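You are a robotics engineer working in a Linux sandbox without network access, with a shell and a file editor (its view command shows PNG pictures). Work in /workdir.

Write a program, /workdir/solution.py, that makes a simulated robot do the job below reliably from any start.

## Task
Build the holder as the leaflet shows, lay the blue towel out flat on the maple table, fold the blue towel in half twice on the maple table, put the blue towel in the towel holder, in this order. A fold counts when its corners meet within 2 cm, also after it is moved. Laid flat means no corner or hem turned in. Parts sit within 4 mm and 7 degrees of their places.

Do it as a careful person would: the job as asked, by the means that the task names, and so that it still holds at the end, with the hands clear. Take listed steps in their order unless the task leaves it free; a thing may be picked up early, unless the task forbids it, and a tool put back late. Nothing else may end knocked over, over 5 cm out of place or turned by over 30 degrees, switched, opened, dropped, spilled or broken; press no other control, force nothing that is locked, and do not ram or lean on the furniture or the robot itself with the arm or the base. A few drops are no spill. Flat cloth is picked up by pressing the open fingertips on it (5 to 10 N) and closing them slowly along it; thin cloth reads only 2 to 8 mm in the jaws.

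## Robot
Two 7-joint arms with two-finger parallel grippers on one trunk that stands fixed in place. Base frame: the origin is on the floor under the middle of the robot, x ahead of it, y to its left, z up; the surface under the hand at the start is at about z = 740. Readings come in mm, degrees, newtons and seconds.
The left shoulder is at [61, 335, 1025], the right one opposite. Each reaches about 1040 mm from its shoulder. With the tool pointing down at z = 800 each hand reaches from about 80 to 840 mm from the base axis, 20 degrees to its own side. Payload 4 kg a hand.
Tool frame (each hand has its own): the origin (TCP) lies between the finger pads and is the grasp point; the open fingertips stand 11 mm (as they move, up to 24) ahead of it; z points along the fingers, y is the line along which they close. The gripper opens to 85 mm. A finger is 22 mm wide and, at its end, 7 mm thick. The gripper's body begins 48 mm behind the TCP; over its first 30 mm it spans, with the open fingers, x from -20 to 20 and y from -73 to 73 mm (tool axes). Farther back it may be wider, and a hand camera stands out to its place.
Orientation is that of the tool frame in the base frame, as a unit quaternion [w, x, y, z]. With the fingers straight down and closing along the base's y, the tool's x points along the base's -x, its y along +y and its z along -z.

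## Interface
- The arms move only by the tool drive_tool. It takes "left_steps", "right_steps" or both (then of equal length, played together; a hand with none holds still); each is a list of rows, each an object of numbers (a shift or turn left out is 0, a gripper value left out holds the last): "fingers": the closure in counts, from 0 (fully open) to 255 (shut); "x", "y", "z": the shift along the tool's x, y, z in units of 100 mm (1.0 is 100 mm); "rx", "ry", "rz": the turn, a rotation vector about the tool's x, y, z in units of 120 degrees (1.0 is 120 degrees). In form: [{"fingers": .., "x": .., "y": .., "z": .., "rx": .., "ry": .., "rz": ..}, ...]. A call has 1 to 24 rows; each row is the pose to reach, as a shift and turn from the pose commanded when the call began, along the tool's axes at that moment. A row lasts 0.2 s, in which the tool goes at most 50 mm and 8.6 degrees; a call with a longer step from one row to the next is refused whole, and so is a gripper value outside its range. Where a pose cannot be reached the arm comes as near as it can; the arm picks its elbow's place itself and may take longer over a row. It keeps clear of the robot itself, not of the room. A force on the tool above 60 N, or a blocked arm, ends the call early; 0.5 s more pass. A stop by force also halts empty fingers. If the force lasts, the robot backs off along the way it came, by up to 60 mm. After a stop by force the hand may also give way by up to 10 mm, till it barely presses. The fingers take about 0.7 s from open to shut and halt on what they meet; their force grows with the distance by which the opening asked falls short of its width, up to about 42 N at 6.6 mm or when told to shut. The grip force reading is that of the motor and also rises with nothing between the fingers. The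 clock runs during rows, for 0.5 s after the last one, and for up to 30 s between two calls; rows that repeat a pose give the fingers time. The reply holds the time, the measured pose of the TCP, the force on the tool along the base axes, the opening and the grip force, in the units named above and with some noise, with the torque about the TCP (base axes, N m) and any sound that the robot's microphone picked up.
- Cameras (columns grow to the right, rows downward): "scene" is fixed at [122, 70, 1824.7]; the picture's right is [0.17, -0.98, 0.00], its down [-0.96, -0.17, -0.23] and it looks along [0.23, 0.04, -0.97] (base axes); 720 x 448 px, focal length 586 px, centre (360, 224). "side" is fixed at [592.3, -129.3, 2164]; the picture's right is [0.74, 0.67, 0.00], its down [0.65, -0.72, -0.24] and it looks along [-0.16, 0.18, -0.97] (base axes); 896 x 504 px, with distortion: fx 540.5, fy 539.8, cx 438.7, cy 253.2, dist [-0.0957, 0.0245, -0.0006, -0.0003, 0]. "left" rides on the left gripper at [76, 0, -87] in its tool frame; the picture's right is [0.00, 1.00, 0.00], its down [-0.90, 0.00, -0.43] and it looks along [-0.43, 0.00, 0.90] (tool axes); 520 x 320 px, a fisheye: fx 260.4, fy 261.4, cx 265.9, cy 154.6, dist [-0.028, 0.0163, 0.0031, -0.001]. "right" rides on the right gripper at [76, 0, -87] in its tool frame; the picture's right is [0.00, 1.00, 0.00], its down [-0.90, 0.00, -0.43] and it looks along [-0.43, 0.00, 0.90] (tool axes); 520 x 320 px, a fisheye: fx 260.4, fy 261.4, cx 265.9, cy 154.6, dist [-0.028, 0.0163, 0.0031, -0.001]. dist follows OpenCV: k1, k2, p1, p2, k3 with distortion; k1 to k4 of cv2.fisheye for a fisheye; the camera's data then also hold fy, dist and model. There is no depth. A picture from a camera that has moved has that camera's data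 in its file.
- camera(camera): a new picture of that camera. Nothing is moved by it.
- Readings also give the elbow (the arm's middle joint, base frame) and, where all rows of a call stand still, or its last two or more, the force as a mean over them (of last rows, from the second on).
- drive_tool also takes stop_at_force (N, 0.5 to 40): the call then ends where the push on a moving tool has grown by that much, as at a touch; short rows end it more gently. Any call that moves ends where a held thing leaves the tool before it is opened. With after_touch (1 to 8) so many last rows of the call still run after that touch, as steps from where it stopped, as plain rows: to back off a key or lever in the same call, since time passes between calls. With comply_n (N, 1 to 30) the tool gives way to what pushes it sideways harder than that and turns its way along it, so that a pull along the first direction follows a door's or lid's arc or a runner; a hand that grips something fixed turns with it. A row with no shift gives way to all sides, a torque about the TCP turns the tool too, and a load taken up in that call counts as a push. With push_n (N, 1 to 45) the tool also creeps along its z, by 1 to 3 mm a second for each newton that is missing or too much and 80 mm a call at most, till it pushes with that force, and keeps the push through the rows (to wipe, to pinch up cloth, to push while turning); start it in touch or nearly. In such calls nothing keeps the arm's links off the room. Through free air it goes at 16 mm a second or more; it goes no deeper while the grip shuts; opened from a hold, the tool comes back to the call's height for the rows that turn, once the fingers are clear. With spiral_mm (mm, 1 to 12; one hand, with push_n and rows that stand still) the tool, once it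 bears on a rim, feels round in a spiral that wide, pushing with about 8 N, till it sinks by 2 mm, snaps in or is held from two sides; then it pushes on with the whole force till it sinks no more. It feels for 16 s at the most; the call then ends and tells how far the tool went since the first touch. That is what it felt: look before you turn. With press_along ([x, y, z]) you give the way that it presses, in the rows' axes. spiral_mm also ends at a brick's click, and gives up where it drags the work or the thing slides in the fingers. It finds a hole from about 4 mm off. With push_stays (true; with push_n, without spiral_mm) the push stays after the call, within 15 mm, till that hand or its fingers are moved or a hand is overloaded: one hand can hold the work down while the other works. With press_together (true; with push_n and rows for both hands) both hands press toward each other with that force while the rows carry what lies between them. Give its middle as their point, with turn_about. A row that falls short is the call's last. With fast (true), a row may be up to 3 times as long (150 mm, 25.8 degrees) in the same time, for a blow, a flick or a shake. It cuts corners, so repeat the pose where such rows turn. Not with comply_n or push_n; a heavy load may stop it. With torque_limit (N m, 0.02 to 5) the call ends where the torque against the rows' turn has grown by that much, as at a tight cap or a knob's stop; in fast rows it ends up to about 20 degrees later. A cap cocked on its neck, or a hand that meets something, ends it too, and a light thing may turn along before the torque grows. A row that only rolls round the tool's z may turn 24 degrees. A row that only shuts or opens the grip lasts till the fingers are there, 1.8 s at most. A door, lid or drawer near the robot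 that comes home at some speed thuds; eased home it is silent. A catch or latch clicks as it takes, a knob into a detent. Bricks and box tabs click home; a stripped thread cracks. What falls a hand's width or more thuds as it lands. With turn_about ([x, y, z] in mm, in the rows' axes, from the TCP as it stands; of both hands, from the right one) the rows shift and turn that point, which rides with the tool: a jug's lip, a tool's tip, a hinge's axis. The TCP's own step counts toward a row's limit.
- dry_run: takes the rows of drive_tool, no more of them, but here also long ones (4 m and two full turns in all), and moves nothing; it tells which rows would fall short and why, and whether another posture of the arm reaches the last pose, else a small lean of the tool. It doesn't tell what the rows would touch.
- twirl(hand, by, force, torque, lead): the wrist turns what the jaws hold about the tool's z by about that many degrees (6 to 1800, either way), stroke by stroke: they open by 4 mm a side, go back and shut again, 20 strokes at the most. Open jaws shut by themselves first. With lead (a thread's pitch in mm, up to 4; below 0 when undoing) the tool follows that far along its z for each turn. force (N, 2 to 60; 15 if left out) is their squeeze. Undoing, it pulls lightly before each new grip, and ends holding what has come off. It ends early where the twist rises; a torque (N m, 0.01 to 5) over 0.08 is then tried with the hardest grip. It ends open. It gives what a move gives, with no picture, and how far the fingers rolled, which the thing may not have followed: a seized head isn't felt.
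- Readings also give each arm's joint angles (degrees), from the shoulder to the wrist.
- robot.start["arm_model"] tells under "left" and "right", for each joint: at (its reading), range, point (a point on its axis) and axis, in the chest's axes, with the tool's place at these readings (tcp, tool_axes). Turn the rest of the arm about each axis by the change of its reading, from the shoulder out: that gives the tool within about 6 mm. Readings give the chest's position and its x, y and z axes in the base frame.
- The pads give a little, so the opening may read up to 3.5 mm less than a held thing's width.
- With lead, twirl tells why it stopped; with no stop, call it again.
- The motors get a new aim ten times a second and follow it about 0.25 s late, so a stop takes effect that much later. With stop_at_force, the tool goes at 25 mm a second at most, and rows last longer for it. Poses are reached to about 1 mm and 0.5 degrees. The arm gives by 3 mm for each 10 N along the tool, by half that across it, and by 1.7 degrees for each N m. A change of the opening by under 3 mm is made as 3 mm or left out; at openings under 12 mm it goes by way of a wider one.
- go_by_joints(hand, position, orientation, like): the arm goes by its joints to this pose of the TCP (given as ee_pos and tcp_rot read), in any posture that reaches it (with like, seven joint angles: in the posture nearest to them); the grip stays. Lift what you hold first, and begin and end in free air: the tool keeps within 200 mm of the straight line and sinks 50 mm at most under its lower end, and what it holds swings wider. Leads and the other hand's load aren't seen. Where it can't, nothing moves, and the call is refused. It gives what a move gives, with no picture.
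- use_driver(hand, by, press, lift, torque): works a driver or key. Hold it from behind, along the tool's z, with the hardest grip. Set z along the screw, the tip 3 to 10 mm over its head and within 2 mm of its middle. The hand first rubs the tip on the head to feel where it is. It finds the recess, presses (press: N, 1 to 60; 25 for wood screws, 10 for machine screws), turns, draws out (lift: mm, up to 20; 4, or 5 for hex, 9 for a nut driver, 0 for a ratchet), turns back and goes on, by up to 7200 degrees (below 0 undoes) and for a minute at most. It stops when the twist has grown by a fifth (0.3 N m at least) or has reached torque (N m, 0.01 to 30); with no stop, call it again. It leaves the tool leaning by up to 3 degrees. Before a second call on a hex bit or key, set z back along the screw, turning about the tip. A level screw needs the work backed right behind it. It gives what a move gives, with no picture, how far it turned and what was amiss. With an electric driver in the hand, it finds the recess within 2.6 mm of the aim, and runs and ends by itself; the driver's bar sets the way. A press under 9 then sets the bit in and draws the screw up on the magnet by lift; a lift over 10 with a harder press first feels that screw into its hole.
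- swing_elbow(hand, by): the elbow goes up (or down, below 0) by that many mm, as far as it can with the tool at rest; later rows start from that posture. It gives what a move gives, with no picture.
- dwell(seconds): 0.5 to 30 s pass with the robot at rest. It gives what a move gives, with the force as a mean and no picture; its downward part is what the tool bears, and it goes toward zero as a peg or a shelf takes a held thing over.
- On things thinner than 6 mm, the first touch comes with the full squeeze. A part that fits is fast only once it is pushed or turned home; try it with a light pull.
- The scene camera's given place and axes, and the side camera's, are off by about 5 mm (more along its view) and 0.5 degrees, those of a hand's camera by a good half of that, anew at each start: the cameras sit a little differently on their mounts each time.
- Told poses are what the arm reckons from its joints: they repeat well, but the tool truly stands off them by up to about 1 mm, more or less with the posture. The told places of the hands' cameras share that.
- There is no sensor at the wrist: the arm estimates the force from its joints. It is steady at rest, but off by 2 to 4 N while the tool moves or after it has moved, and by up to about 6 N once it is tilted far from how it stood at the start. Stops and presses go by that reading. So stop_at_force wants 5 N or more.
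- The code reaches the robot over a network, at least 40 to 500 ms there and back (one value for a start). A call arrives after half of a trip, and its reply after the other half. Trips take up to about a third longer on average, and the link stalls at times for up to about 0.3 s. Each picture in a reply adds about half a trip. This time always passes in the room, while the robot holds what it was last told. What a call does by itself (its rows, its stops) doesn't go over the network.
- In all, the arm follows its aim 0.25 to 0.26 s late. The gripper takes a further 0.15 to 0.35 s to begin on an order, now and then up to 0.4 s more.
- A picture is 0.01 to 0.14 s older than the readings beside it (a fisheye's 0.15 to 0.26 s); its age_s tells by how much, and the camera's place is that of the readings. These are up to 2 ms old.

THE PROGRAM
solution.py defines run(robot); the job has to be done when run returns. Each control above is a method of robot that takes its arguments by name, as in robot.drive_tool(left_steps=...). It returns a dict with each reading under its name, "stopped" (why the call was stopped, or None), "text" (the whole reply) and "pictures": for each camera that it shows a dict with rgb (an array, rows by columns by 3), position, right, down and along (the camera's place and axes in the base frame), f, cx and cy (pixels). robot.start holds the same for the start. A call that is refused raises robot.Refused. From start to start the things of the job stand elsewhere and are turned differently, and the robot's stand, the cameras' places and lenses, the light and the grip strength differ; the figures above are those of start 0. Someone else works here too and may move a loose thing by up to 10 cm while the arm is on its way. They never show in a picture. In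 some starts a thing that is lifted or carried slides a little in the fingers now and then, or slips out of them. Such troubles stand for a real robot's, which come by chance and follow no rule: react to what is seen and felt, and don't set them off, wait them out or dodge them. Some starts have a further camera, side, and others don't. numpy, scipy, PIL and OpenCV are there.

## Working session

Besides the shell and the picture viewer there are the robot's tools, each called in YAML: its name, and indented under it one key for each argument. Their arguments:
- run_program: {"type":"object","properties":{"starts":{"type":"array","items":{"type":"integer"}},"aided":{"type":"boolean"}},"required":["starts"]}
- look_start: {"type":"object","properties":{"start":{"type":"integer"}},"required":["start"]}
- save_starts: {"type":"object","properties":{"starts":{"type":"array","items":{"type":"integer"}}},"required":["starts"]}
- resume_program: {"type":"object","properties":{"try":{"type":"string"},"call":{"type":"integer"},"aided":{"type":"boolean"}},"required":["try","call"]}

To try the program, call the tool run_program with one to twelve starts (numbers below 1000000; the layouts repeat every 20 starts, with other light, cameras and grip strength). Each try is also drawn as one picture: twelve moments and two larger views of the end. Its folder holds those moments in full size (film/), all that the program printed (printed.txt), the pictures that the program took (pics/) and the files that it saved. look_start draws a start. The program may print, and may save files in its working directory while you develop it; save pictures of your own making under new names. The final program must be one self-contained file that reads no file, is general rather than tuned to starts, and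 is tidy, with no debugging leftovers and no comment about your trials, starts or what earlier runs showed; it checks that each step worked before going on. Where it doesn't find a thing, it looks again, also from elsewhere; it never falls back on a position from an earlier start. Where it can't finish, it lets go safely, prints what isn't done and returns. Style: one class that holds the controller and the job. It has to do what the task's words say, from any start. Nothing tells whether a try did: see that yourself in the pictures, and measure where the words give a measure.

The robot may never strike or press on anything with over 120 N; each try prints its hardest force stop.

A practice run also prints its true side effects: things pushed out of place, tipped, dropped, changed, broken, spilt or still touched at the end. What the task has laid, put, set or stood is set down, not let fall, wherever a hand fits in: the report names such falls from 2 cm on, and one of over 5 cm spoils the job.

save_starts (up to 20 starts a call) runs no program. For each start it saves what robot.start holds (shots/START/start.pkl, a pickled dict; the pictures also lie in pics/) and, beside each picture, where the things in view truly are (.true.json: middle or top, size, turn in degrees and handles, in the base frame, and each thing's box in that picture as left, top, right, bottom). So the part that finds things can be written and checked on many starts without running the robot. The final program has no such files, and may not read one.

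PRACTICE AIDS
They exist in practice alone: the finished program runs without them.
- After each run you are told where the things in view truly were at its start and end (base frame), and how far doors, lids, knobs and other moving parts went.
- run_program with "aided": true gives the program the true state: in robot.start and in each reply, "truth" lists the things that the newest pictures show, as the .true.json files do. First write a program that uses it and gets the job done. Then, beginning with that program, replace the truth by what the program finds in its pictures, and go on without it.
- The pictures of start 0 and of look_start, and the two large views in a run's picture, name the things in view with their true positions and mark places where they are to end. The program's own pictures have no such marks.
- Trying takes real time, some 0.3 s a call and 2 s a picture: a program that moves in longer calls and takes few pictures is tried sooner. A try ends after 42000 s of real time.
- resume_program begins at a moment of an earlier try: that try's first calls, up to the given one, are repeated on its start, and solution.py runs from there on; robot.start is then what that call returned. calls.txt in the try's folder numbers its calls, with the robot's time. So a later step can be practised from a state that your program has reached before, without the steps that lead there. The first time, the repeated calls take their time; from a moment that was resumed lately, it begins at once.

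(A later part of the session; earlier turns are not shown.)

```bash
cd /workdir; cat src/d_build.py; cat nb.py mock.py
```

```text
    # ------------------------------------------------------------------ building the holder

    def slat_place(self, name):
        """Where a slat belongs on the base as last seen."""
        base, top = self.base, TABLE + BASE[2]
        if name == 'cross':
            return standing(CROSS, local(base, NOTCH_OFFSET), top, base.yaw + 90)
        return standing(SIDE, local(base, 0, GROOVE_OFFSET if name == 'left' else -GROOVE_OFFSET), top - GROOVE[2], base.yaw)

    def see_base(self, views):
        """Find the base in the views, and with it the mount of a camera not yet calibrated. True if it was found."""
        view = views[-1]
        guesses = [(self.base.middle[:2], self.base.yaw)] if self.base else []
        for xy, yaw in chain(guesses, oblongs(overhead(view, view.walnut, TABLE + BASE[2]), BASE, 20, 0.4)):
            known, mount = self.base, self.mount[view.hand]
            self.base = standing(BASE, xy, TABLE, yaw)
            slats = [self.slat_place(name) for name in self.seated]
            if self.fit(self.base, views, slats, view.hand not in self.calibrated, (9, 9, 9, 6, 6, 4, 3, 2.5, 2.5)) > 0.7:
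                return True
            self.base, self.mount[view.hand] = known, mount
            for other in views:
                self.aim(other)
        return False

    def find_base(self, hand, yaw=None):
        """Look for the base where it was, then from higher up along the table."""
        places = [(np.array([380.0, y]), 1180) for y in (-200, -50, -350, 150)]
        self.use(hand)
        for xy, height in ([(self.base.middle[:2], 1060)] if self.base else []) + places:
            for _ in range(2):
                self.travel({hand: self.vantage(hand, xy, height, yaw)}, hold=1)
                if not self.see_base([self.look(hand)]):
                    break
                if height < 1100 and np.linalg.norm(self.base.middle[:2] - xy) < 30:
                    return
                xy, height = self.base.middle[:2], 1060
        raise RuntimeError('the base of the holder was not found')

    def calibrate(self, hand):
        """Learn how the hand's camera sits from views of the base with the hand turned and shifted."""
        for _ in range(3):
            self.find_base(hand)
            views = []
            for yaw, across in ((-260, 0), (-180, 80), (-180, -80), (-100, 0)):
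                aim = self.vantage(hand, local(self.base, 0, across), 1035, self.base.yaw + yaw)
                if self.reaches(hand, aim):
                    self.travel({hand: aim}, hold=1)
                    views.append(self.look(hand))
            if self.see_base(views):
                self.calibrated.add(hand)
                return
        raise RuntimeError('a camera could not be calibrated')

    def inspect(self, slat):
        """Three views across a slat, from the hand that is nearer to it."""
        hand, xy = 'left' if slat.middle[1] > 0 else 'right', slat.middle[:2]
        self.use(hand)
        yaw = wrap(slat.yaw - 90, self.easy_yaw(hand, xy), 180)
        views = []
        for slant in (-21, 0, 21):
            self.travel({hand: self.vantage(hand, xy, 1030, yaw, slant, 14)}, widths={hand: OPEN}, hold=1)
            views.append(self.look(hand))
        return views

    def find_slat(self, size, near):
        """Look for a slat of this size near a place, then all along the table. Gives it and the others seen."""
        for spot in (near, *(np.array([380.0, y]) for y in (500, 300, 100, -100, -300))):
            hand = 'left' if spot[1] > 0 else 'right'
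            self.use(hand)
            self.travel({hand: self.vantage(hand, spot, 1150, -180)}, widths={hand: OPEN}, hold=1)
            slats = self.see_slats([self.look(hand)]) or [standing(size, spot, TABLE, 0)]
            guess = min(slats, key=lambda slat: np.linalg.norm(slat.middle[:2] - spot))
            for _ in range(3):
                slats = self.see_slats(self.inspect(guess))
                slat = min((slat for slat in slats if slat.size == size), default=None,
                           key=lambda slat: np.linalg.norm(slat.middle[:2] - near) - 400 * slat.score)
                if slat is None:
                    break
                if np.linalg.norm((slat.middle - guess.middle)[:2]) < 45 and abs(wrap(slat.yaw - guess.yaw, 0, 180)) < 20:
                    return slat, [other for other in slats if other is not slat]
                guess = slat
        raise RuntimeError('a slat was not found')

    def stand(self, size):
        """Where on the base the left hand leaves a slat for the right one."""
        return standing(size, local(self.base, 0, 50), TABLE + BASE[2], self.base.yaw)

    def plan(self, hand, slat, name, along=0.0):
        """The most upright grip on the slat's faces with which the hand brings it to its seat, else to the stand."""
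        goals = [(name, False)] + [(name, True)] * (name == 'cross') if (hand, name) != ('left', 'right') else []
        for goals in (goals, [('stand', False)] * (hand == 'left')):
            for pitch, yaw, (goal, turned) in product(sorted(range(-36, 29, 2), key=abs), (-180, 0), goals):
                plan = SimpleNamespace(grip=pose([along, 0, slat.size[2] / 2 - BITE], yaw, pitch), size=slat.size,
                                       goal=goal, turned=turned)
                tilts = (-6, 6) if goal in HANDS else (0,)
                aims = [self.holding(hand, thing, plan.grip) + pose([0, 0, up], 0, tilt)
                        for thing, some in ((slat, (0,)), (self.target(plan), tilts))
                        for up, tilt in product((-5, max(0, CARRY - foot(thing))), some)]
                if all(self.reaches(hand, aim, 5) and abs(self.posture(hand, aim)[0] - 180 - aim[3]) < 162 for aim in aims):
                    return plan
        return None

    def target(self, plan):
        seat = self.stand(plan.size) if plan.goal == 'stand' else self.slat_place(plan.goal)
        return standing(seat.size, seat.middle[:2], foot(seat), seat.yaw + 180 * plan.turned)

    def grasp(self, hand, thing, grip, width, depth):
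        """Move in along the fingers and close on a slat that is this wide. True if the hand has it."""
        aim = self.holding(hand, thing, grip)
        back = pose(-frame(*aim[3:])[:, 2], 0)
        self.travel({hand: aim + (depth + 14) * back}, widths={hand: min(width + 14, OPEN)})
        if not self.go({hand: aim}, step=8, stop_at_force=10):
            self.go({hand: self.at[hand] + 3 * back})
        if np.linalg.norm(self.at[hand][:3] - aim[:3]) < 8:
            self.grip([hand], 0)
            if abs(self.width(hand) - width) < 4.5:
                self.held[hand] = width - 6
                return True
        self.let_go(hand, width)
        return False

    def let_go(self, hand, width=SIDE[1]):
        self.grip([hand], min(width + 14, OPEN))
        self.shift([hand], -(BITE + 25) * self.axes(hand)[:, 2], step=25)

    def lift(self, hand, thing):
        """Raise a grasped slat to where it clears the others and the towel."""
        self.shift([hand], [0, 0, CARRY - foot(thing)], step=14, ease=True)

    def crowding(self, slat, others):
        """The direction in which a lying slat has to move for the fingers to fit beside it, if any."""
        across = heading(slat.yaw + 90)
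        for side, other in product((1, -1), others):
            beside = slat.middle[:2] + side * np.outer(np.arange(0, slat.size[2] / 2 + 42, 4), across)
            if other.axes[2, 2] > 0.7 and inside(other, beside, 6).any():
                return -side * across
        return None

    def nudge(self, hand, slat, toward):
        """Press on the slat, on its upper edge if it stands steeply, and drag it."""
        steep = abs(slat.axes[2, 2]) > 0.6
        spot = slat.middle + slat.axes @ (np.sign(slat.axes[2]) * slat.size / 2 * [0, 1, steep])
        aim = pose(spot + [*(4 * toward * steep), 0], wrap(slat.yaw, self.easy_yaw(hand, spot), 180))
        self.travel({hand: aim + pose([0, 0, 20], 0)}, widths={hand: 0})
        self.go({hand: aim - pose([0, 0, 10], 0)}, step=4, stop_at_force=6)
        self.shift([hand], [*(toward * (70 if steep else 45)), 0], step=3, push_n=8 if steep else 12)
        self.shift([hand], [0, 0, 40])

    def turn_upright(self, giver, taker, slat, name, end):
        """Pick a lying slat up by its edges and pass it to the other hand. Gives that hand's plan."""
        side, face = 1 if taker == 'left' else -1, np.sign(slat.axes[2, 1])
        meeting = standing(slat.size, (410, self.base.middle[1] + 215), CARRY,
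                           20 * side + 90 * (1 + face * side), 0, 45 * face)
        depth = 4 + drawn_back(slat.size[2])
        for along, pitch, yaw in product((32 * end, -32 * end), sorted(range(-20, 21, 4), key=abs), (-180, 0)):
            edges = pose([along, -face * depth, 0], yaw, pitch, -90 * face * np.cos(np.radians(yaw)))
            plan = self.plan(taker, meeting, name, -along)
            if plan and all(self.reaches(giver, self.holding(giver, thing, edges), -35) for thing in (slat, meeting)):
                break
        else:
            return None
        if not self.grasp(giver, slat, edges, slat.size[2], depth):
            return None
        self.lift(giver, slat)
        self.go({giver: self.holding(giver, meeting, edges)}, step=30, ease=True)
        taken = self.grasp(taker, meeting, plan.grip, SIDE[1], BITE + 25)
        if not taken:
            self.go({giver: self.holding(giver, standing(slat.size, meeting.middle[:2], TABLE - 2, meeting.yaw, 0, 90 * face), edges)},
                    step=8, stop_at_force=9)
        self.let_go(giver, slat.size[2])
        self.use(taker)
        return plan if taken else None

    def approach(self, hand, plan):
        """Carry the held slat to the base, and see where the base is now."""
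        over = standing(plan.size, local(self.base, 45, 135), CARRY, self.target(plan).yaw)
        self.go({hand: self.holding(hand, over, plan.grip)}, step=35, ease=True, hold=1)
        if not self.see_base([self.look(hand)]):
            self.find_base(hand, self.at[hand][3])
        self.say(f'base {self.base.middle[:2]} {self.base.yaw:.2f}', [hand])

    def seat_slat(self, hand, plan):
        """Lower the held slat into its place by feel. True if it is there."""
        seat = self.target(plan)
        depth = rim = {'cross': 48.0, 'stand': 0.0}.get(plan.goal, GROOVE[2])

        def aim(along, across, height, tilt=0.0):
            xy = local(seat, along + seat.size[2] / 2 * np.sin(np.radians(tilt)), across)
            return self.holding(hand, standing(seat.size, xy, foot(seat) + rim + height, seat.yaw, tilt), plan.grip)

        def lower(along, across=0.0, end=-depth - 3):
            """Come down at this offset till the slat bears, and tell how far under the rim that is."""
            self.go({hand: aim(along, across, end)}, step=4, stop_at_force=9)
            return aim(0, 0, 0)[2] - self.tip(hand)[2]

        def hop(sunk, along):
            self.play({hand: [self.at[hand] + pose([0, 0, 2], 0), aim(along, 0, 2 - sunk)]})
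            return lower(along)

        if plan.goal == 'stand':
            self.go({hand: aim(0, 0, 30)}, step=30, ease=True)
            lower(0, 0, -12)
            return True
        aside = 17 * np.sign((self.base.middle - seat.middle)[:2] @ heading(seat.yaw + 90))
        self.go({hand: aim(7, aside, 30)}, step=30, ease=True)
        for lead, wide in ((1, 3.5), (-1, 5.0), (1, 7.0), (-1, 9.0)):
            # Setting the slat down beside its seat levels it in the fingers and gives the rim's height.
            rim -= lower(7 * lead, aside, -14)
            self.say(f'rim {rim:.1f}', [hand])
            self.shift([hand], [0, 0, 4])
            sweep = np.interp(np.arange(15), [0, 7, 12, 14], [-wide, wide, -wide, 0])
            if plan.goal == 'cross':
                self.play({hand: [aim(7 * lead, -wide, 3), *(aim(7 * lead, across, -3.5) for across in sweep)]})
                sunk = lower(7 * lead)
                self.say(f'swept {sunk:.1f}', [hand])
                offsets = SEARCH if sunk > 16 else ()
            else:
                back, tilt = -lead * 3 * wide, lead * 6
                self.play({hand: [aim(back, -wide, 3, tilt), *(aim(back, across, -3.5, tilt) for across in sweep),
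                                  aim(back, 0, -8, tilt), aim(back / 2, 0, -8, tilt), aim(0, 0, -8, tilt),
                                  aim(lead, 0, -8, tilt / 2)]})
                sunk = lower(lead)
                self.say(f'swept {sunk:.1f}', [hand])
                offsets = lead * np.arange(3.5, 14, 2.5) if sunk > 3 else ()
            for along in offsets:
                if sunk < depth - 2.5:
                    sunk = hop(sunk, along)
                    self.say(f'hop {along} {sunk:.1f}', [hand])
            if sunk >= depth - 2.5:
                return True
            self.shift([hand], [0, 0, sunk + 12], step=10)
            self.go({hand: aim(-7 * lead, aside, 10)})
        lower(0, aside, -14)
        return False

    def pick_slat(self, name, slat, others, misses):
        """Take the slat as it stands or lies, or else move it to lie better. Gives the hand that has it and its plan."""
        hand, other = ('left', 'right') if slat.middle[1] > 120 else ('right', 'left')
        on_base = inside(self.base, slat.middle[:2])
        away = self.crowding(slat, others + [self.slat_place(seated) for seated in self.seated])
        self.use(hand)
        if slat.axes[2, 2] > 0.96 and misses % 3 < 2:
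            plan = self.plan(hand, slat, name)
            if not plan or not self.grasp(hand, slat, plan.grip, SIDE[1], BITE):
                return hand, None
            if on_base and slat.size == SIDE:
                self.shift([hand], [0, 0, TABLE + BASE[2] + 30 - foot(slat)], step=14, ease=True)
            else:
                self.lift(hand, slat)
                self.approach(hand, plan)
            return hand, plan
        if abs(slat.axes[2, 2]) < 0.6 and away is None and misses % 3 < 2:
            plan = self.turn_upright(hand, other, slat, name, (-1) ** misses)
            if plan:
                self.approach(other, plan)
            return other, plan
        rising = slat.axes[:2, 2] * np.sign(slat.axes[2, 2])
        if away is None and 0.1 < abs(slat.axes[2, 2]) < 0.98:
            away = -unit(rising)
        elif away is None:
            away = heading(wrap(slat.yaw, 0, 180) - 90 * np.sign(slat.middle[1] - self.base.middle[1] - 200))
        self.nudge(hand, slat, away)
        return hand, None

    def install(self, name):
        """Bring a slat to its seat, wherever it stands or has fallen."""
        size, near, misses, passed = self.slat_place(name).size, np.array([380.0, 540.0]), 0, False
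        for _ in range(16):
            if passed or inside(self.base, near, 40):
                self.find_base('right')
            slat, others = (self.stand(size), []) if passed else self.find_slat(size, near)
            misses = misses + 1 if np.linalg.norm(slat.middle[:2] - near) < 6 and not passed else 0
            near, passed = slat.middle[:2], False
            try:
                hand, plan = self.pick_slat(name, slat, others, misses)
                if plan:
                    there = self.seat_slat(hand, plan)
                    near, misses, passed = self.tip(hand)[:2], -1, plan.goal == 'stand'
                    self.let_go(hand)
                    if there and not passed:
                        return self.seated.append(name)
            except InterruptedError as slip:
                near, misses = slip.args[0], -1
                self.say('SLIPPED')
                self.set_down()
        raise RuntimeError('a slat did not go into its place')

    def build_holder(self):
        for hand in ('right', 'left'):
            self.calibrate(hand)
        for name in ('right', 'left', 'cross'):
            self.install(name)
import sys,glob,numpy as np
run=int(sys.argv[1]); tags=sys.argv[2:]
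for d in sorted(glob.glob(f'runs/{run:03d}_start*')):
    try: N=[eval(l) for l in open(d+'/note.txt')]
    except FileNotFoundError: print(d[-3:],'no notes'); continue
    print(d[-3:],open(d+'/V.txt').read().replace("'",'').replace(' ',''))
    for tag,calls,c,w,top,ex in N:
        if c is None or (tags and tag not in tags): continue
        c=np.array(c); M=max(np.linalg.norm(a-b) for a in c for b in c); f=lambda v:str(np.round(v).astype(int).tolist()).replace(' ','')
        if tag in('flat',): print(f'   {tag} D {np.linalg.norm(c[0]-c[2])-np.linalg.norm(c[1]-c[3]):.0f}',ex)
        elif tag[0]=='1' or tag in('half','2tent','2closed'): print(f'   {tag} #{calls} c0{f(c[0])} 3-0{f(c[3]-c[0])} 2-1{f(c[2]-c[1])} 1-0{f(c[1]-c[0])} w{w}',ex)
        else: print(f'   {tag} #{calls} c0{f(c[0])} c3{f(c[3]-c[0])} c2{f(c[2]-c[0])} c1{f(c[1]-c[0])} M{M:.0f} w{w} top{top-740:.0f}',ex)
"""Kinematic stand-in for smoke tests: python mock.py layout [layout...]"""
import sys,os,pickle,json,glob,numpy as np,cv2,importlib.util,io,contextlib,traceback
from scipy.spatial.transform import Rotation as Ro
sp=importlib.util.spec_from_file_location('sol','/workdir/solution.py'); S=importlib.util.module_from_spec(sp); sp.loader.exec_module(S)
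class Mock:
    class Refused(Exception): pass
    def __init__(s,n):
        st=pickle.load(open(f'/workdir/shots/{n}/start.pkl','rb')); T={}
        for f in glob.glob(f'/workdir/shots/{n}/**/*.true.json',recursive=True):
            j=json.load(open(f))
            for t in (j if isinstance(j,list) else j['things']):
                if 'centre' in t: T[(t['name'],tuple(t['centre']))]=t
        s.T=list(T.values()); s.P={}
        for i,t in enumerate(s.T):
            sz={'towel holder':S.BASE,'side slat':S.SIDE,'cross slat':S.CROSS,'slat board':(290,140,12)}.get(t['name'])
            if sz: s.P[i]=S.standing(sz,t['centre'][:2],752 if sz[1]==10 else 740,t['yaw']+90)
            if t['name']=='towel holder': s.base=s.P[i]
        s.towel=S.standing((392,275,2),(390,[t for t in s.T if t['name']=='blue towel'][0]['centre'][1]),740,88)
        s.H={h:dict(p=np.array(st[h+'_ee_pos']),R=np.diag([-1.,1,-1]),w=85.,yaw=0.,held=None) for h in S.HANDS}
        for h in S.HANDS: s.H[h]['R']=S.frame(-180); s.H[h]['yaw']=-180.
        s.t=0; s.calls=0; s.pics=0; s.start=s.read(); s.start['truth']=s.truth()
    def truth(s):
        for i,p in s.P.items(): s.T[i]=dict(s.T[i],centre=p.middle.round().tolist(),yaw=p.yaw-90,tilt=0)
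        return [dict(t,own_corners=t.get('own_corners',[[0,0,0]]*4)) for t in s.T]
    def read(s,stopped=None):
        r={'stopped':stopped,'text':'','clock':s.t,'chest position':[0,0,1025]}
        for h,H in s.H.items():
            sh=np.array([61,335 if h=='left' else -335,1025]); w=H['p']-309*H['R'][:,2]; q=S.bearing(w-sh)-180-H['yaw']
            far=np.linalg.norm(w-sh); lean=np.degrees(np.arccos((w-sh)[2]/far)-np.arccos(np.clip((421**2+far**2-314**2)/(842*far),-1,1)))
            if s.calls>3 and lean<3: print('   MOCK lean',h,round(lean),H['p'].round(),s.calls)
            if s.calls>3 and (abs(q)>178 or not 262<np.linalg.norm(w-sh)<712): print('   MOCK reach',h,round(q),round(np.linalg.norm(w-sh)),H['p'].round())
            r.update({h+'_ee_pos':H['p'].tolist(),h+'_tcp_rot':np.roll(Ro.from_matrix(H['R']).as_quat(),1).tolist(),h+'_grip_width':H['w'],h+'_contact_force':[0,0,0],h+'_elbow':sh.tolist(),h+'_joint angles':[0,20,0,0,0,0]+[q if h=='left' else -q]})
        return r
    def dwell(s,seconds): s.t+=seconds; return s.read()
    def drive_tool(s,stop_at_force=None,push_n=None,**k):
        stopped=None; s.calls+=1
        for h,H in s.H.items():
            rows=k.get(h+'_steps')
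            if not rows: continue
            assert 1<=len(rows)<=24; p0,R0=H['p'].copy(),H['R'].copy()
            for r in rows:
                p=p0+R0@np.array([r['x'],r['y'],r['z']])*100; R=R0@Ro.from_rotvec(np.array([r['rx'],r['ry'],r['rz']])*120,degrees=True).as_matrix()
                if np.linalg.norm(p-H['p'])>50.01*(3 if k.get('fast') else 1) or S.angle_between(R,H['R'])>8.61*(3 if k.get('fast') else 1): raise s.Refused(f'step {np.linalg.norm(p-H["p"])} {S.angle_between(R,H["R"])}')
                H['p'],H['R']=p,R; H['yaw']=S.wrap(Ro.from_matrix(R*[-1,1,-1]).as_euler('ZXY',degrees=True)[0],H['yaw']); tip=p+24*R[:,2]
                if 'fingers' in r:
                    H['w']=85*(1-r['fingers']/255)
                    if H['w']>11: H['held']=None
                    elif H['held'] is None:
                        for P in s.P.values():
                            if P.size[1]==10 and np.linalg.norm((P.middle-tip)[:2])<8 and tip[2]<815: H['held']=(P,tip[2]-P.middle[2]); H['rel']=R.T@P.axes
                    H['w']=10. if H['held'] else max(H['w'],2.5 if s.towel.size[0]>200 else 6)
                if H['held']:
                    P,dz=H['held']; P.middle=tip-[0,0,dz]; P.axes=R@H['rel']; P.yaw=S.bearing(P.axes[:,0]); d=(P.middle-s.base.middle)@s.base.axes
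                    if stop_at_force:
                        floor=(747 if np.hypot(d[0],abs(d[1])-98)<2 else 753 if abs(abs(d[1])-98)<2 else 759) if P.size==S.SIDE else (759 if np.hypot(d[0]-110,d[1])<2 else 783 if abs(d[0]-110)<2 else 807)
                        e=floor-(P.middle[2]-P.size[2]/2)
                        if e>0: H['p'][2]+=e; P.middle[2]+=e; stopped='force'; break
            if h=='right' and abs(H['w']-24)<0.1 and H['p'][2]<805 and 'fingers' in rows[0] and s.H['left']['p'][2]<805 and abs(s.H['left']['w']-24)<0.1:
                m=(s.H['left']['p']+H['p'])[:2]/2; L=s.towel.size[0]
                s.towel=S.standing((275,195,2),m+[0,75],740,0) if L>300 else S.standing((195,135,2),m+[45,0],740,90) if L>250 else S.standing((195,135,2),S.local(s.base,-25),760,s.base.yaw)
            if push_n: H['p'][2]+=20*S.inside(s.base,H['p'][:2])+742-(H['p']+24*H['R'][:,2])[2]
        s.t+=0.2*max(len(k.get(h+'_steps',[])) for h in S.HANDS)+0.7
        return s.read(stopped)
    def camera(s,camera):
        s.pics+=1
        if camera not in s.H: return {'pictures':{camera:{}},'truth':s.truth()}
        H=s.H[camera]; R=H['R']; A=R@np.array([[0,1,0],[-0.9015,0,-0.4328],[-0.4328,0,0.9015]]).T; o=H['p']+R@[76,0,-87]
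        x,y=np.meshgrid((np.arange(520)-260)/260,(np.arange(320)-160)/260); a=np.hypot(x,y)+1e-9; D=np.dstack([x/a*np.sin(a),y/a*np.sin(a),np.cos(a)])@A.T
        at=lambda z:o+D*((z-o[2])/np.minimum(D[...,2],-1e-3))[...,None]
        im=np.zeros((320,520,3))+[215,180,120]; G=at(742); m=S.inside(s.towel,G[...,:2]); im[m]=[60,110,170]
        im[m&(((G[...,:2]-s.towel.middle[:2])@S.heading(s.towel.yaw+90)+120)%39.5<13)]=[215,210,195]
        for P in sorted(s.P.values(),key=lambda P:(P.size[1]==10,-np.linalg.norm(P.middle-o))):
            im[S.hits(P,o,o+D)]=[225,220,205] if P.size[1]==140 else [80,50,32]; G=at(P.middle[2]+P.size[2]/2)[...,:2]
            if P.size[1]!=140: im[S.inside(P,G)]=[150,105,75]
            if P.size==S.SIDE: im[S.inside(S.standing((12,10,1),S.local(P,110),0,P.yaw),G)]=[40,25,15]
            if P.size==S.BASE:
                for sg in (1,-1): im[S.inside(S.standing(S.GROOVE,S.local(P,0,sg*98),0,P.yaw),G)]=[40,22,15]
        if s.towel.middle[2]>755: im[S.inside(s.towel,at(765)[...,:2])]=[60,110,170]
        return {'truth':s.truth(),'pictures':{camera:dict(rgb=im.astype(np.uint8),position=o,right=A[:,0],down=A[:,1],along=A[:,2],f=260,fy=260,cx=260,cy=160,dist=[0,0,0,0])}}
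os.makedirs('/tmp/mock',exist_ok=True); os.chdir('/tmp/mock')
for n in sys.argv[1:]:
    m=Mock(int(n)); out=io.StringIO()
    try:
        with contextlib.redirect_stdout(out): S.run(m)
    except Exception: out.write('CRASH '+traceback.format_exc()[-900:])
    L=out.getvalue().split('\n'); bad=[i for i,l in enumerate(L) if 'CRASH' in l]
    print(n,'t',round(m.t),'calls',m.calls,'pics',m.pics,*(L if os.environ.get('V') else [l for l in L if 'MOCK' in l or 'FAIL' in l or 'ot done' in l][:8]+(L[bad[0]:] if bad else [])),sep='\n' if bad or os.environ.get('V') else ' ')
```

```bash
cd /workdir; cut -c1-190 runs/073_start224/say.txt | head -120; ls runs/073_start224 | head -80
```

```text
  see1 1.15 260.0 [364.9 507.6 776.4] 2 up[ 0.2  0.2 10. ] #24 t45(113) 
  see1 1.16 236.0 [378.1 466.3 799.9] 1 up[-0.4 -2.  -9.8] #24 t45(113) 
  see1 0.91 260.0 [350.2 421.7 798. ] -176 up[-1.7  3.   9.4] #24 t45(113) 
  see3 1.00 260.0 [366.3 508.2 781.2] 1 up[ 0.1 -0.2 10. ] #31 t54(129) 
  see3 0.86 236.0 [367.9 428.4 783.8] 1 up[ 0.  -0.3 10. ] #31 t54(130) 
  see3 0.76 260.0 [367.  468.  781.7] 1 up[ 0.  -0.1 10. ] #31 t54(131) 
base [ 397.9 -225.8] 25.27 #38 t72(167)  l: [381.1 -83.6 866.6] F[-1.6, 0.3, -0.1] w10.0
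rim 12.0 #53 t102(224) stopped r: [ 439.5 -295.   783. ] F[-1.3, 0.6, 1.4] w10.0
swept 12.0 #56 t109(241)  r: [ 442.3 -313.4  771. ] F[-2.3, 0.5, 6.8] w10.0
  see1 1.11 260.0 [365.4 467.4 778.5] 1 up[ 0.1  0.1 10. ] #62 t117(256) 
  see1 0.99 236.0 [364.5 416.1 778.7] 0 up[0.4 3.1 9.5] #62 t117(257) 
  see3 1.01 260.0 [367.4 468.9 781.1] 1 up[ 0.  -0.1 10. ] #69 t127(274) 
  see3 0.93 236.0 [367.9 428.4 784.5] -179 up[ 0. -0. 10.] #69 t127(275) 
base [ 398.9 -224.8] 25.42 #76 t143(309)  l: [378.3 -84.5 865.5] F[-0.6, -0.6, -1.9] w10.0
rim 11.3 #78 t148(319) stopped l: [ 371.3 -149.1  782.3] F[-1.9, -0.7, -1.3] w10.0
swept 12.2 #81 t155(337)  l: [ 357.5 -136.7  770.1] F[-1.8, -1.3, 6.1] w10.0
  see1 1.06 236.0 [367.  417.5 781.5] 0 up[0.6 3.1 9.5] #86 t163(352) 
  see3 1.13 236.0 [368.5 429.6 784.8] 1 up[ 0.1 -0.1 10. ] #93 t173(370) 
base [ 397.6 -225.5] 25.34 #100 t189(400)  l: [380.8 -83.9 875.5] F[-1.1, 0.1, -1.4] w10.0
rim 47.4 #102 t195(414) stopped l: [ 484.7 -191.8  838.4] F[-1.8, -1.3, 0.6] w10.0
swept 10.6 #105 t202(433) stopped l: [ 500.1 -184.6  827.8] F[1.1, -0.3, -0.2] w10.0
rim 36.7 #108 t206(447)  l: [ 476.2 -181.3  827.7] F[1.5, 2.2, 1.4] w10.0
swept 13.5 #111 t213(467) stopped l: [ 491.4 -175.4  814.2] F[-4.5, -1.1, 0.7] w10.4
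rim 47.0 #114 t216(476) stopped l: [ 485.7 -192.3  838. ] F[-0.3, -0.7, -1.6] w10.0
swept 14.0 #117 t223(493) stopped l: [ 499.6 -184.2  824. ] F[-1.3, 1.5, -1.2] w10.0
rim 33.8 #120 t228(507)  l: [ 478.3 -180.5  824.8] F[-0.3, -0.7, 0.4] w10.0
swept 20.4 #123 t234(527) stopped l: [ 495.2 -173.   804.4] F[0.1, -0.4, -0.6] w10.0
hop 0 22.9 #125 t237(535) stopped l: [ 496.9 -178.9  801.9] F[-3.3, 2.5, -2.3] w10.0
hop 1.3 23.2 #127 t239(543) stopped l: [ 497.6 -181.1  801.6] F[-3.8, 2.9, -0.8] w10.0
hop -1.3 23.4 #129 t242(551) stopped l: [ 497.2 -180.4  801.4] F[-0.2, 0.6, -2.3] w10.0
hop 2.6 23.4 #131 t244(559) stopped l: [ 498.1 -180.8  801.4] F[-1.3, 0.1, -1.2] w10.0
hop -2.6 23.0 #133 t247(567) stopped l: [ 497.1 -177.7  801.8] F[-0.6, 2.4, -1.6] w10.0
hop 3.9 23.4 #135 t249(575) stopped l: [ 499.1 -183.4  801.4] F[-0.6, 1.4, -0.1] w10.0
hop -3.9 22.6 #137 t252(583) stopped l: [ 496.5 -176.5  802.2] F[-0.2, -2.1, -3.5] w10.0
hop 5.2 23.3 #139 t254(591) stopped l: [ 499.6 -182.9  801.5] F[-4.2, 4.5, -0.7] w10.0
hop -5.2 36.5 #141 t257(602) stopped l: [ 493.8 -172.5  788.3] F[0.6, 1.1, -0.8] w10.0
  see1 0.49 236.0 [ 491.9 -199.1  810.1] 110 up[0.1 1.6 9.9] #151 t274(636) 
  see3 0.33 236.0 [ 398.  -279.7  768.4] -152 up[-4.7  8.6  1.7] #157 t279(647) 
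  see3 0.82 236.0 [ 552.1 -197.2  795.8] -62 up[-5.2 -3.2  8. ] #164 t288(664) 
  see3 0.33 236.0 [ 443.7 -261.4  749.7] 26 up[-4.4  9.  -0.1] #171 t298(684) 
  see1 0.35 236.0 [361.5 -71.5 775.9] 33 up[-4.7  6.2  6.3] #174 t304(696) 
  see3 0.34 236.0 [ 377.9 -166.9  801.2] 28 up[ 4.6 -8.6  2.4] #182 t316(718) 
  see3 0.42 236.0 [ 410.6 -222.5  812. ] 41 up[-5.3  5.3  6.6] #189 t324(734) 
  see3 0.43 236.0 [ 486.  -189.5  836.1] -65 up[-0.2  0.1 10. ] #196 t335(754) 
  see1 0.34 236.0 [ 372.8 -220.4  764.9] 34 up[-5.6  8.3 -0.5] #199 t341(763) 
  see3 0.33 236.0 [ 396.5 -275.1  756.4] 29 up[ 4.8 -8.7 -1. ] #207 t354(786) 
  see3 0.54 236.0 [ 495.9 -183.3  818.2] 116 up[ 0.5  0.1 10. ] #214 t362(800) 
  see3 0.31 236.0 [ 386.1 -263.3  750.7] -152 up[ 4.7 -8.8 -0.7] #220 t369(815) 
  see1 0.47 236.0 [ 444.4 -245.2  793.1] 27 up[ 2.7 -5.8 -7.7] #223 t378(831) 
  see3 0.43 236.0 [ 393.5 -199.1  801.6] -150 up[ 4.9 -8.   3.4] #231 t391(854) 
  see3 0.34 236.0 [ 519.2 -180.1  778.6] 113 up[-0.5  0.2 10. ] #238 t398(868) 
  see3 0.29 236.0 [ 395.9 -177.2  790. ] 26 up[ 4.  -8.4 -3.6] #244 t405(882) 
  see1 0.66 236.0 [ 488.2 -206.9  808.3] -64 up[  0.1  -0.2 -10. ] #246 t408(886) 
  see3 0.35 236.0 [ 409.4 -196.2  824. ] 75 up[-0.1 -1.9  9.8] #252 t414(898) 
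  see3 0.27 236.0 [ 349.7 -188.9  757.1] 27 up[-4.5  8.9  1. ] #258 t424(917) 
  see1 0.47 236.0 [ 448.1 -317.6  775.5] 27 up[ -0.1   0.4 -10. ] #260 t427(924) 
  see3 0.40 236.0 [ 450.1 -230.3  757.5] 26 up[ 4.4 -8.9  1.4] #267 t435(942) 
  see3 0.32 236.0 [ 416.  -246.2  790.3] -153 up[-4.   7.7 -4.9] #274 t443(963) 
V.txt
calls.txt
film
film.png
log.txt
p001_right_findbase.pkl
p002_right_findbase.pkl
p003_right_calibrate.pkl
p004_right_calibrate.pkl
p005_right_calibrate.pkl
p006_right_calibrate.pkl
p007_left_findbase.pkl
p008_left_calibrate.pkl
p009_left_calibrate.pkl
p010_left_calibrate.pkl
p011_left_findslat.pkl
p012_left_inspect.pkl
p013_left_inspect.pkl
p014_left_inspect.pkl
p015_left_approach.pkl
p016_right_findbase.pkl
p017_left_findslat.pkl
p018_left_inspect.pkl
p019_left_inspect.pkl
p020_left_inspect.pkl
p021_left_approach.pkl
p022_left_findslat.pkl
p023_left_inspect.pkl
p024_left_inspect.pkl
p025_left_inspect.pkl
p026_left_approach.pkl
p027_right_findbase.pkl
p028_right_findslat.pkl
p029_right_inspect.pkl
p030_right_inspect.pkl
p031_right_inspect.pkl
p032_right_inspect.pkl
p033_right_inspect.pkl
p034_right_inspect.pkl
p035_right_inspect.pkl
p036_right_inspect.pkl
p037_right_inspect.pkl
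p038_left_findslat.pkl
p039_right_inspect.pkl
p040_right_inspect.pkl
p041_right_inspect.pkl
p042_right_inspect.pkl
p043_right_inspect.pkl
p044_right_inspect.pkl
p045_right_inspect.pkl
p046_right_inspect.pkl
p047_right_inspect.pkl
p048_left_findslat.pkl
p049_right_inspect.pkl
p050_right_inspect.pkl
p051_right_inspect.pkl
p052_right_inspect.pkl
p053_right_inspect.pkl
p054_right_inspect.pkl
p055_right_inspect.pkl
p056_right_inspect.pkl
p057_right_inspect.pkl
p058_left_findslat.pkl
p059_right_inspect.pkl
p060_right_inspect.pkl
p061_right_inspect.pkl
p062_right_inspect.pkl
p063_right_inspect.pkl
p064_right_inspect.pkl
p065_right_inspect.pkl
p066_right_inspect.pkl
p067_right_inspect.pkl
p068_right_findslat.pkl
p069_right_inspect.pkl
p070_right_inspect.pkl
p071_right_inspect.pkl
p072_right_inspect.pkl
p073_right_inspect.pkl
p074_right_inspect.pkl
p075_right_findslat.pkl
```

```bash
cd /workdir; cut -c1-190 runs/073_start229/say.txt | head -60; ls runs/073_start229/film; cat lg.py
```

```text
  see1 1.20 260.0 [371.5 500.3 778. ] -1 up[ 0.  -0.1 10. ] #26 t48(117) 
  see1 1.11 260.0 [370.8 452.8 775.3] -1 up[0.3 2.  9.8] #26 t48(118) 
  see1 0.99 236.0 [368.1 408.4 781.9] -1 up[0.2 3.3 9.5] #26 t48(118) 
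  see3 1.07 260.0 [372.3 500.9 780.8] -1 up[-0.  -0.3 10. ] #33 t57(136) 
  see3 0.91 236.0 [370.2 420.  784. ] -1 up[-0.1 -0.1 10. ] #33 t57(137) 
  see3 0.85 260.0 [371.5 460.  780.9] -1 up[-0. -0. 10.] #33 t57(137) 
base [ 401.4 -207.4] 6.55 #40 t75(174)  l: [430.4 -68.  866.6] F[1.1, -2.6, 2.6] w10.1
rim 11.1 #55 t106(231) stopped r: [ 416.9 -287.7  782.1] F[-1.3, -1.4, 1.5] w10.1
swept 12.0 #58 t113(249)  r: [ 413.3 -304.6  770.1] F[-2.1, -0.8, 6.3] w10.1
  see1 1.16 260.0 [370.3 459.9 777.5] -1 up[ 0. -0. 10.] #64 t122(264) 
  see1 0.90 236.0 [370.5 422.  817.7] -1 up[-0.  -3.3 -9.4] #64 t122(264) 
  see3 1.09 260.0 [372.  460.8 780.6] -1 up[ 0.  -0.2 10. ] #71 t131(282) 
  see3 0.98 236.0 [370.3 420.4 784.6] -1 up[-0.1 -0.1 10. ] #71 t131(283) 
SLIPPED #78 t149(333) stopped l: [422.6 -18.7 867.3] F[0.7, -0.2, 3.1] w0.0 r: [ 339.7 -558.3  960.8] F[-0.4, 0.3, 0.3] w23.9
  see1 1.26 236.0 [408.2  55.2 783.5] 4 up[-0.  -0.2 10. ] #83 t162(355) 
  see1 1.18 260.0 [423.4 -30.6 758.3] -2 up[ 0.3 10.   0.2] #83 t162(356) 
  see3 1.23 260.0 [424.9 -30.3 760.4] -1 up[ 0.3 10.   0.7] #90 t171(373) 
  see3 0.74 236.0 [406.6  54.8 786.1] -177 up[-0.4 -0.  10. ] #90 t171(374) 
base [ 402.1 -207.2] 6.40 #104 t205(470)  l: [399.2 -70.4 867.3] F[1.8, -1.3, 1.4] w10.1
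rim 12.3 #106 t210(481) stopped l: [ 367.9 -128.9  783.3] F[-0.8, -1.2, 3.8] w10.1
swept 12.1 #109 t217(519)  l: [ 360.3 -113.2  771.2] F[-2.1, -0.1, 10.6] w10.1
  see1 0.80 236.0 [407.6  50.2 783.5] 4 up[  0.2   0.3 -10. ] #114 t225(545) 
  see3 1.21 236.0 [408.1  55.  784.4] -176 up[ 0.1 -0.1 10. ] #122 t244(577) 
base [ 402.8 -206.9] 6.06 #130 t265(625)  r: [430.6 -69.2 874.2] F[-2.3, -1.7, -0.6] w10.1
rim 48.3 #132 t270(637) stopped r: [ 494.4 -189.7  839.3] F[-2.5, -1.3, 1.4] w10.1
swept 24.1 #135 t278(662) stopped r: [ 510.9 -187.8  815.2] F[-0.2, -1.1, 1.8] w10.1
hop 0 33.7 #137 t282(677) stopped r: [ 513.1 -198.3  805.6] F[-0.3, -3.9, 0.8] w10.1
hop 1.3 33.3 #139 t284(688) stopped r: [ 512.9 -195.6  806. ] F[-1.3, -2.9, 1.1] w10.1
hop -1.3 48.7 #141 t287(700)  r: [ 512.6 -194.7  790.6] F[-1.8, 1.6, 7.7] w10.1
BUILT #143 t290(707) 
SEE p33 stray 28 sides [143. 158. 183. 154.] mid [402. -27.] | open 0.2 top 791 L 62 33 S 104 83 D 137 53 [[509,-3,1],[406,14,1],[374,22,1],[456,27,12]] #148 t297(722) 
390.0 [ 350. -108.] 0.40 a33 i123 [506.  -6.] 0.51 a-144 i126 #148 t297(722) 
closed #154 t314(792)  l: [340.6 559.9 962. ] F[-0.6, -0.9, 2.5] w85.1 r: [487.6  -4.  743.7] F[-0.7, -1.3, 7.1] w2.0
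pinched #156 t317(813)  l: [340.7 559.8 962. ] F[-0.4, -0.8, 2.4] w85.1 r: [488.3  -3.9 781.1] F[0.4, -1.9, 0.2] w2.0
closed #167 t343(1081)  l: [357.5 -87.7 762.6] F[-1.7, -1.8, 7.0] w2.0 r: [487.8  -4.1 781.2] F[-1.7, -1.3, 1.4] w2.0
pinched #169 t346(1119)  l: [357.2 -88.  800.6] F[-0.1, -2.1, 2.7] w2.0 r: [487.9  -4.1 781.1] F[-1.8, -1.3, 1.4] w2.0
gap 250 #171 t353(1210) stopped l: [ 400.8  296.6 1023.4] F[1.0, -4.5, 4.5] w2.0 r: [ 399.3   42.4 1023. ] F[-1.8, 2.5, 0.8] w1.6
SEE p35 stray 23 sides [284. 279. 280. 215.] mid [374. 203.] | open 0.55 top 772 L 186 173 S 253 163 D 348 127 [[280,37,25],[511,141,28],[492,312,8],[393,183,6]] #184 t381(1422) 
270.0 [492. 314.] 1.00 a-138 i132 [266.  32.] 0.40 a51 i141 #184 t381(1422) 
closed #189 t393(1498)  l: [442.8 285.5 742.6] F[0.4, -0.6, 6.7] w0.0 r: [280.6  69.8 753.8] F[-3.1, -3.8, 5.9] w0.0
pinched #191 t396(1522)  l: [442.3 286.2 781.2] F[0.4, -3.1, 2.4] w0.0 r: [281.3  69.7 791.4] F[-0.8, -0.5, 0.3] w0.0
SEE p37 stray 23 sides [276. 280. 284. 220.] mid [374. 203.] | open 0.55 top 773 L 185 174 S 247 161 D 345 125 [[285,36,26],[510,139,22],[492,312,9],[395,184,6]] #204 t416(1661) 
270.0 [492. 312.] 0.96 a-138 i132 [266.  32.] 0.40 a51 i141 #204 t416(1661) 
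closed #209 t428(1734)  l: [443.  283.3 742.6] F[0.9, 0.0, 6.6] w0.0 r: [281.1  70.  753.7] F[-4.8, -2.5, 7.1] w0.0
pinched #211 t431(1761)  l: [442.1 283.1 780.6] F[2.4, -1.9, 2.0] w0.0 r: [281.2  70.2 791.8] F[-0.7, 0.0, -0.1] w0.0
SEE p39 stray 54 sides [262. 342. 293. 223.] mid [377. 205.] | open 0.56 top 773 L 187 177 S 245 161 D 348 122 [[289,39,26],[512,141,22],[498,317,8],[400,189,15]] #224 t450(1893) 
270.0 [498. 320.] 1.00 a-138 i132 [264.  38.] 0.40 a50 i140 #224 t450(1893) 
closed #229 t462(1970)  l: [448.3 291.2 743.6] F[0.9, -0.2, 8.2] w7.9 r: [278.3  74.3 753.5] F[-1.3, -4.6, 5.5] w0.7
pinched #231 t465(1997)  l: [447.6 291.9 778.7] F[0.1, -1.2, 4.0] w2.0 r: [279.1  74.6 791.1] F[-1.5, -1.8, 0.4] w0.7
SEE p41 stray 64 sides [256. 356. 281. 227.] mid [380. 201.] | open 0.54 top 773 L 186 180 S 245 170 D 355 121 [[289,37,24],[512,138,16],[506,318,20],[401,185,11]] #244 t485(2087) 
270.0 [438. 388.] 0.83 a-138 i-48 [266.  30.] 0.40 a64 i-26 #244 t485(2087) 
closed #249 t498(2134)  l: [403.5 340.6 742.6] F[2.1, -2.2, 6.2] w2.9 r: [292.8  58.8 754. ] F[-3.3, -3.1, 6.8] w0.0
pinched #251 t500(2156)  l: [403.5 339.9 781. ] F[0.2, -1.3, 4.1] w2.3 r: [293.3  58.2 791.9] F[-1.9, -1.0, -0.2] w0.0
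00_0s.png
01_25s.png
02_53s.png
03_80s.png
04_107s.png
05_136s.png
06_176s.png
07_218s.png
08_271s.png
09_343s.png
10_428s.png
11_514s.png
import sys,re,numpy as np
from scipy.spatial.transform import Rotation as R
run,st,a,b=map(int,sys.argv[1:5]); hs=sys.argv[5:] or ['left']
for blk in re.split(r'(?m)^(?=#\d+ )',open(f'/workdir/runs/{run:03d}_start{st}/log.txt').read())[1:]:
    n=int(blk.split()[0][1:])
    if not a<=n<=b: continue
    g=lambda k:eval(re.search(k+r': (.*)',blk).group(1)); o=[]
    for h in hs:
        M=R.from_quat(np.roll(g(h+'_tcp_rot'),-1)).as_matrix(); y,r,p=R.from_matrix(M*[-1,1,-1]).as_euler('ZXY',degrees=True)
        o.append(f"{h[0]}{(g(h+'_ee_pos')+24*M[:,2]).round().astype(int).tolist()} {y:.0f},{-p:.0f},{r:.0f} F{np.round(g(h+'_contact_force')).astype(int).tolist()} w{g(h+'_grip_width')}".replace(', ',','))
    extra=[l[:130] for l in blk.split('\n')[1:] if l and not l.startswith(('left_','right_','chest'))]
    print(n,re.search(r'\{(.*?)\}',blk).group(1).replace("'",'')[:22],g('clock'),*o,*extra)
```

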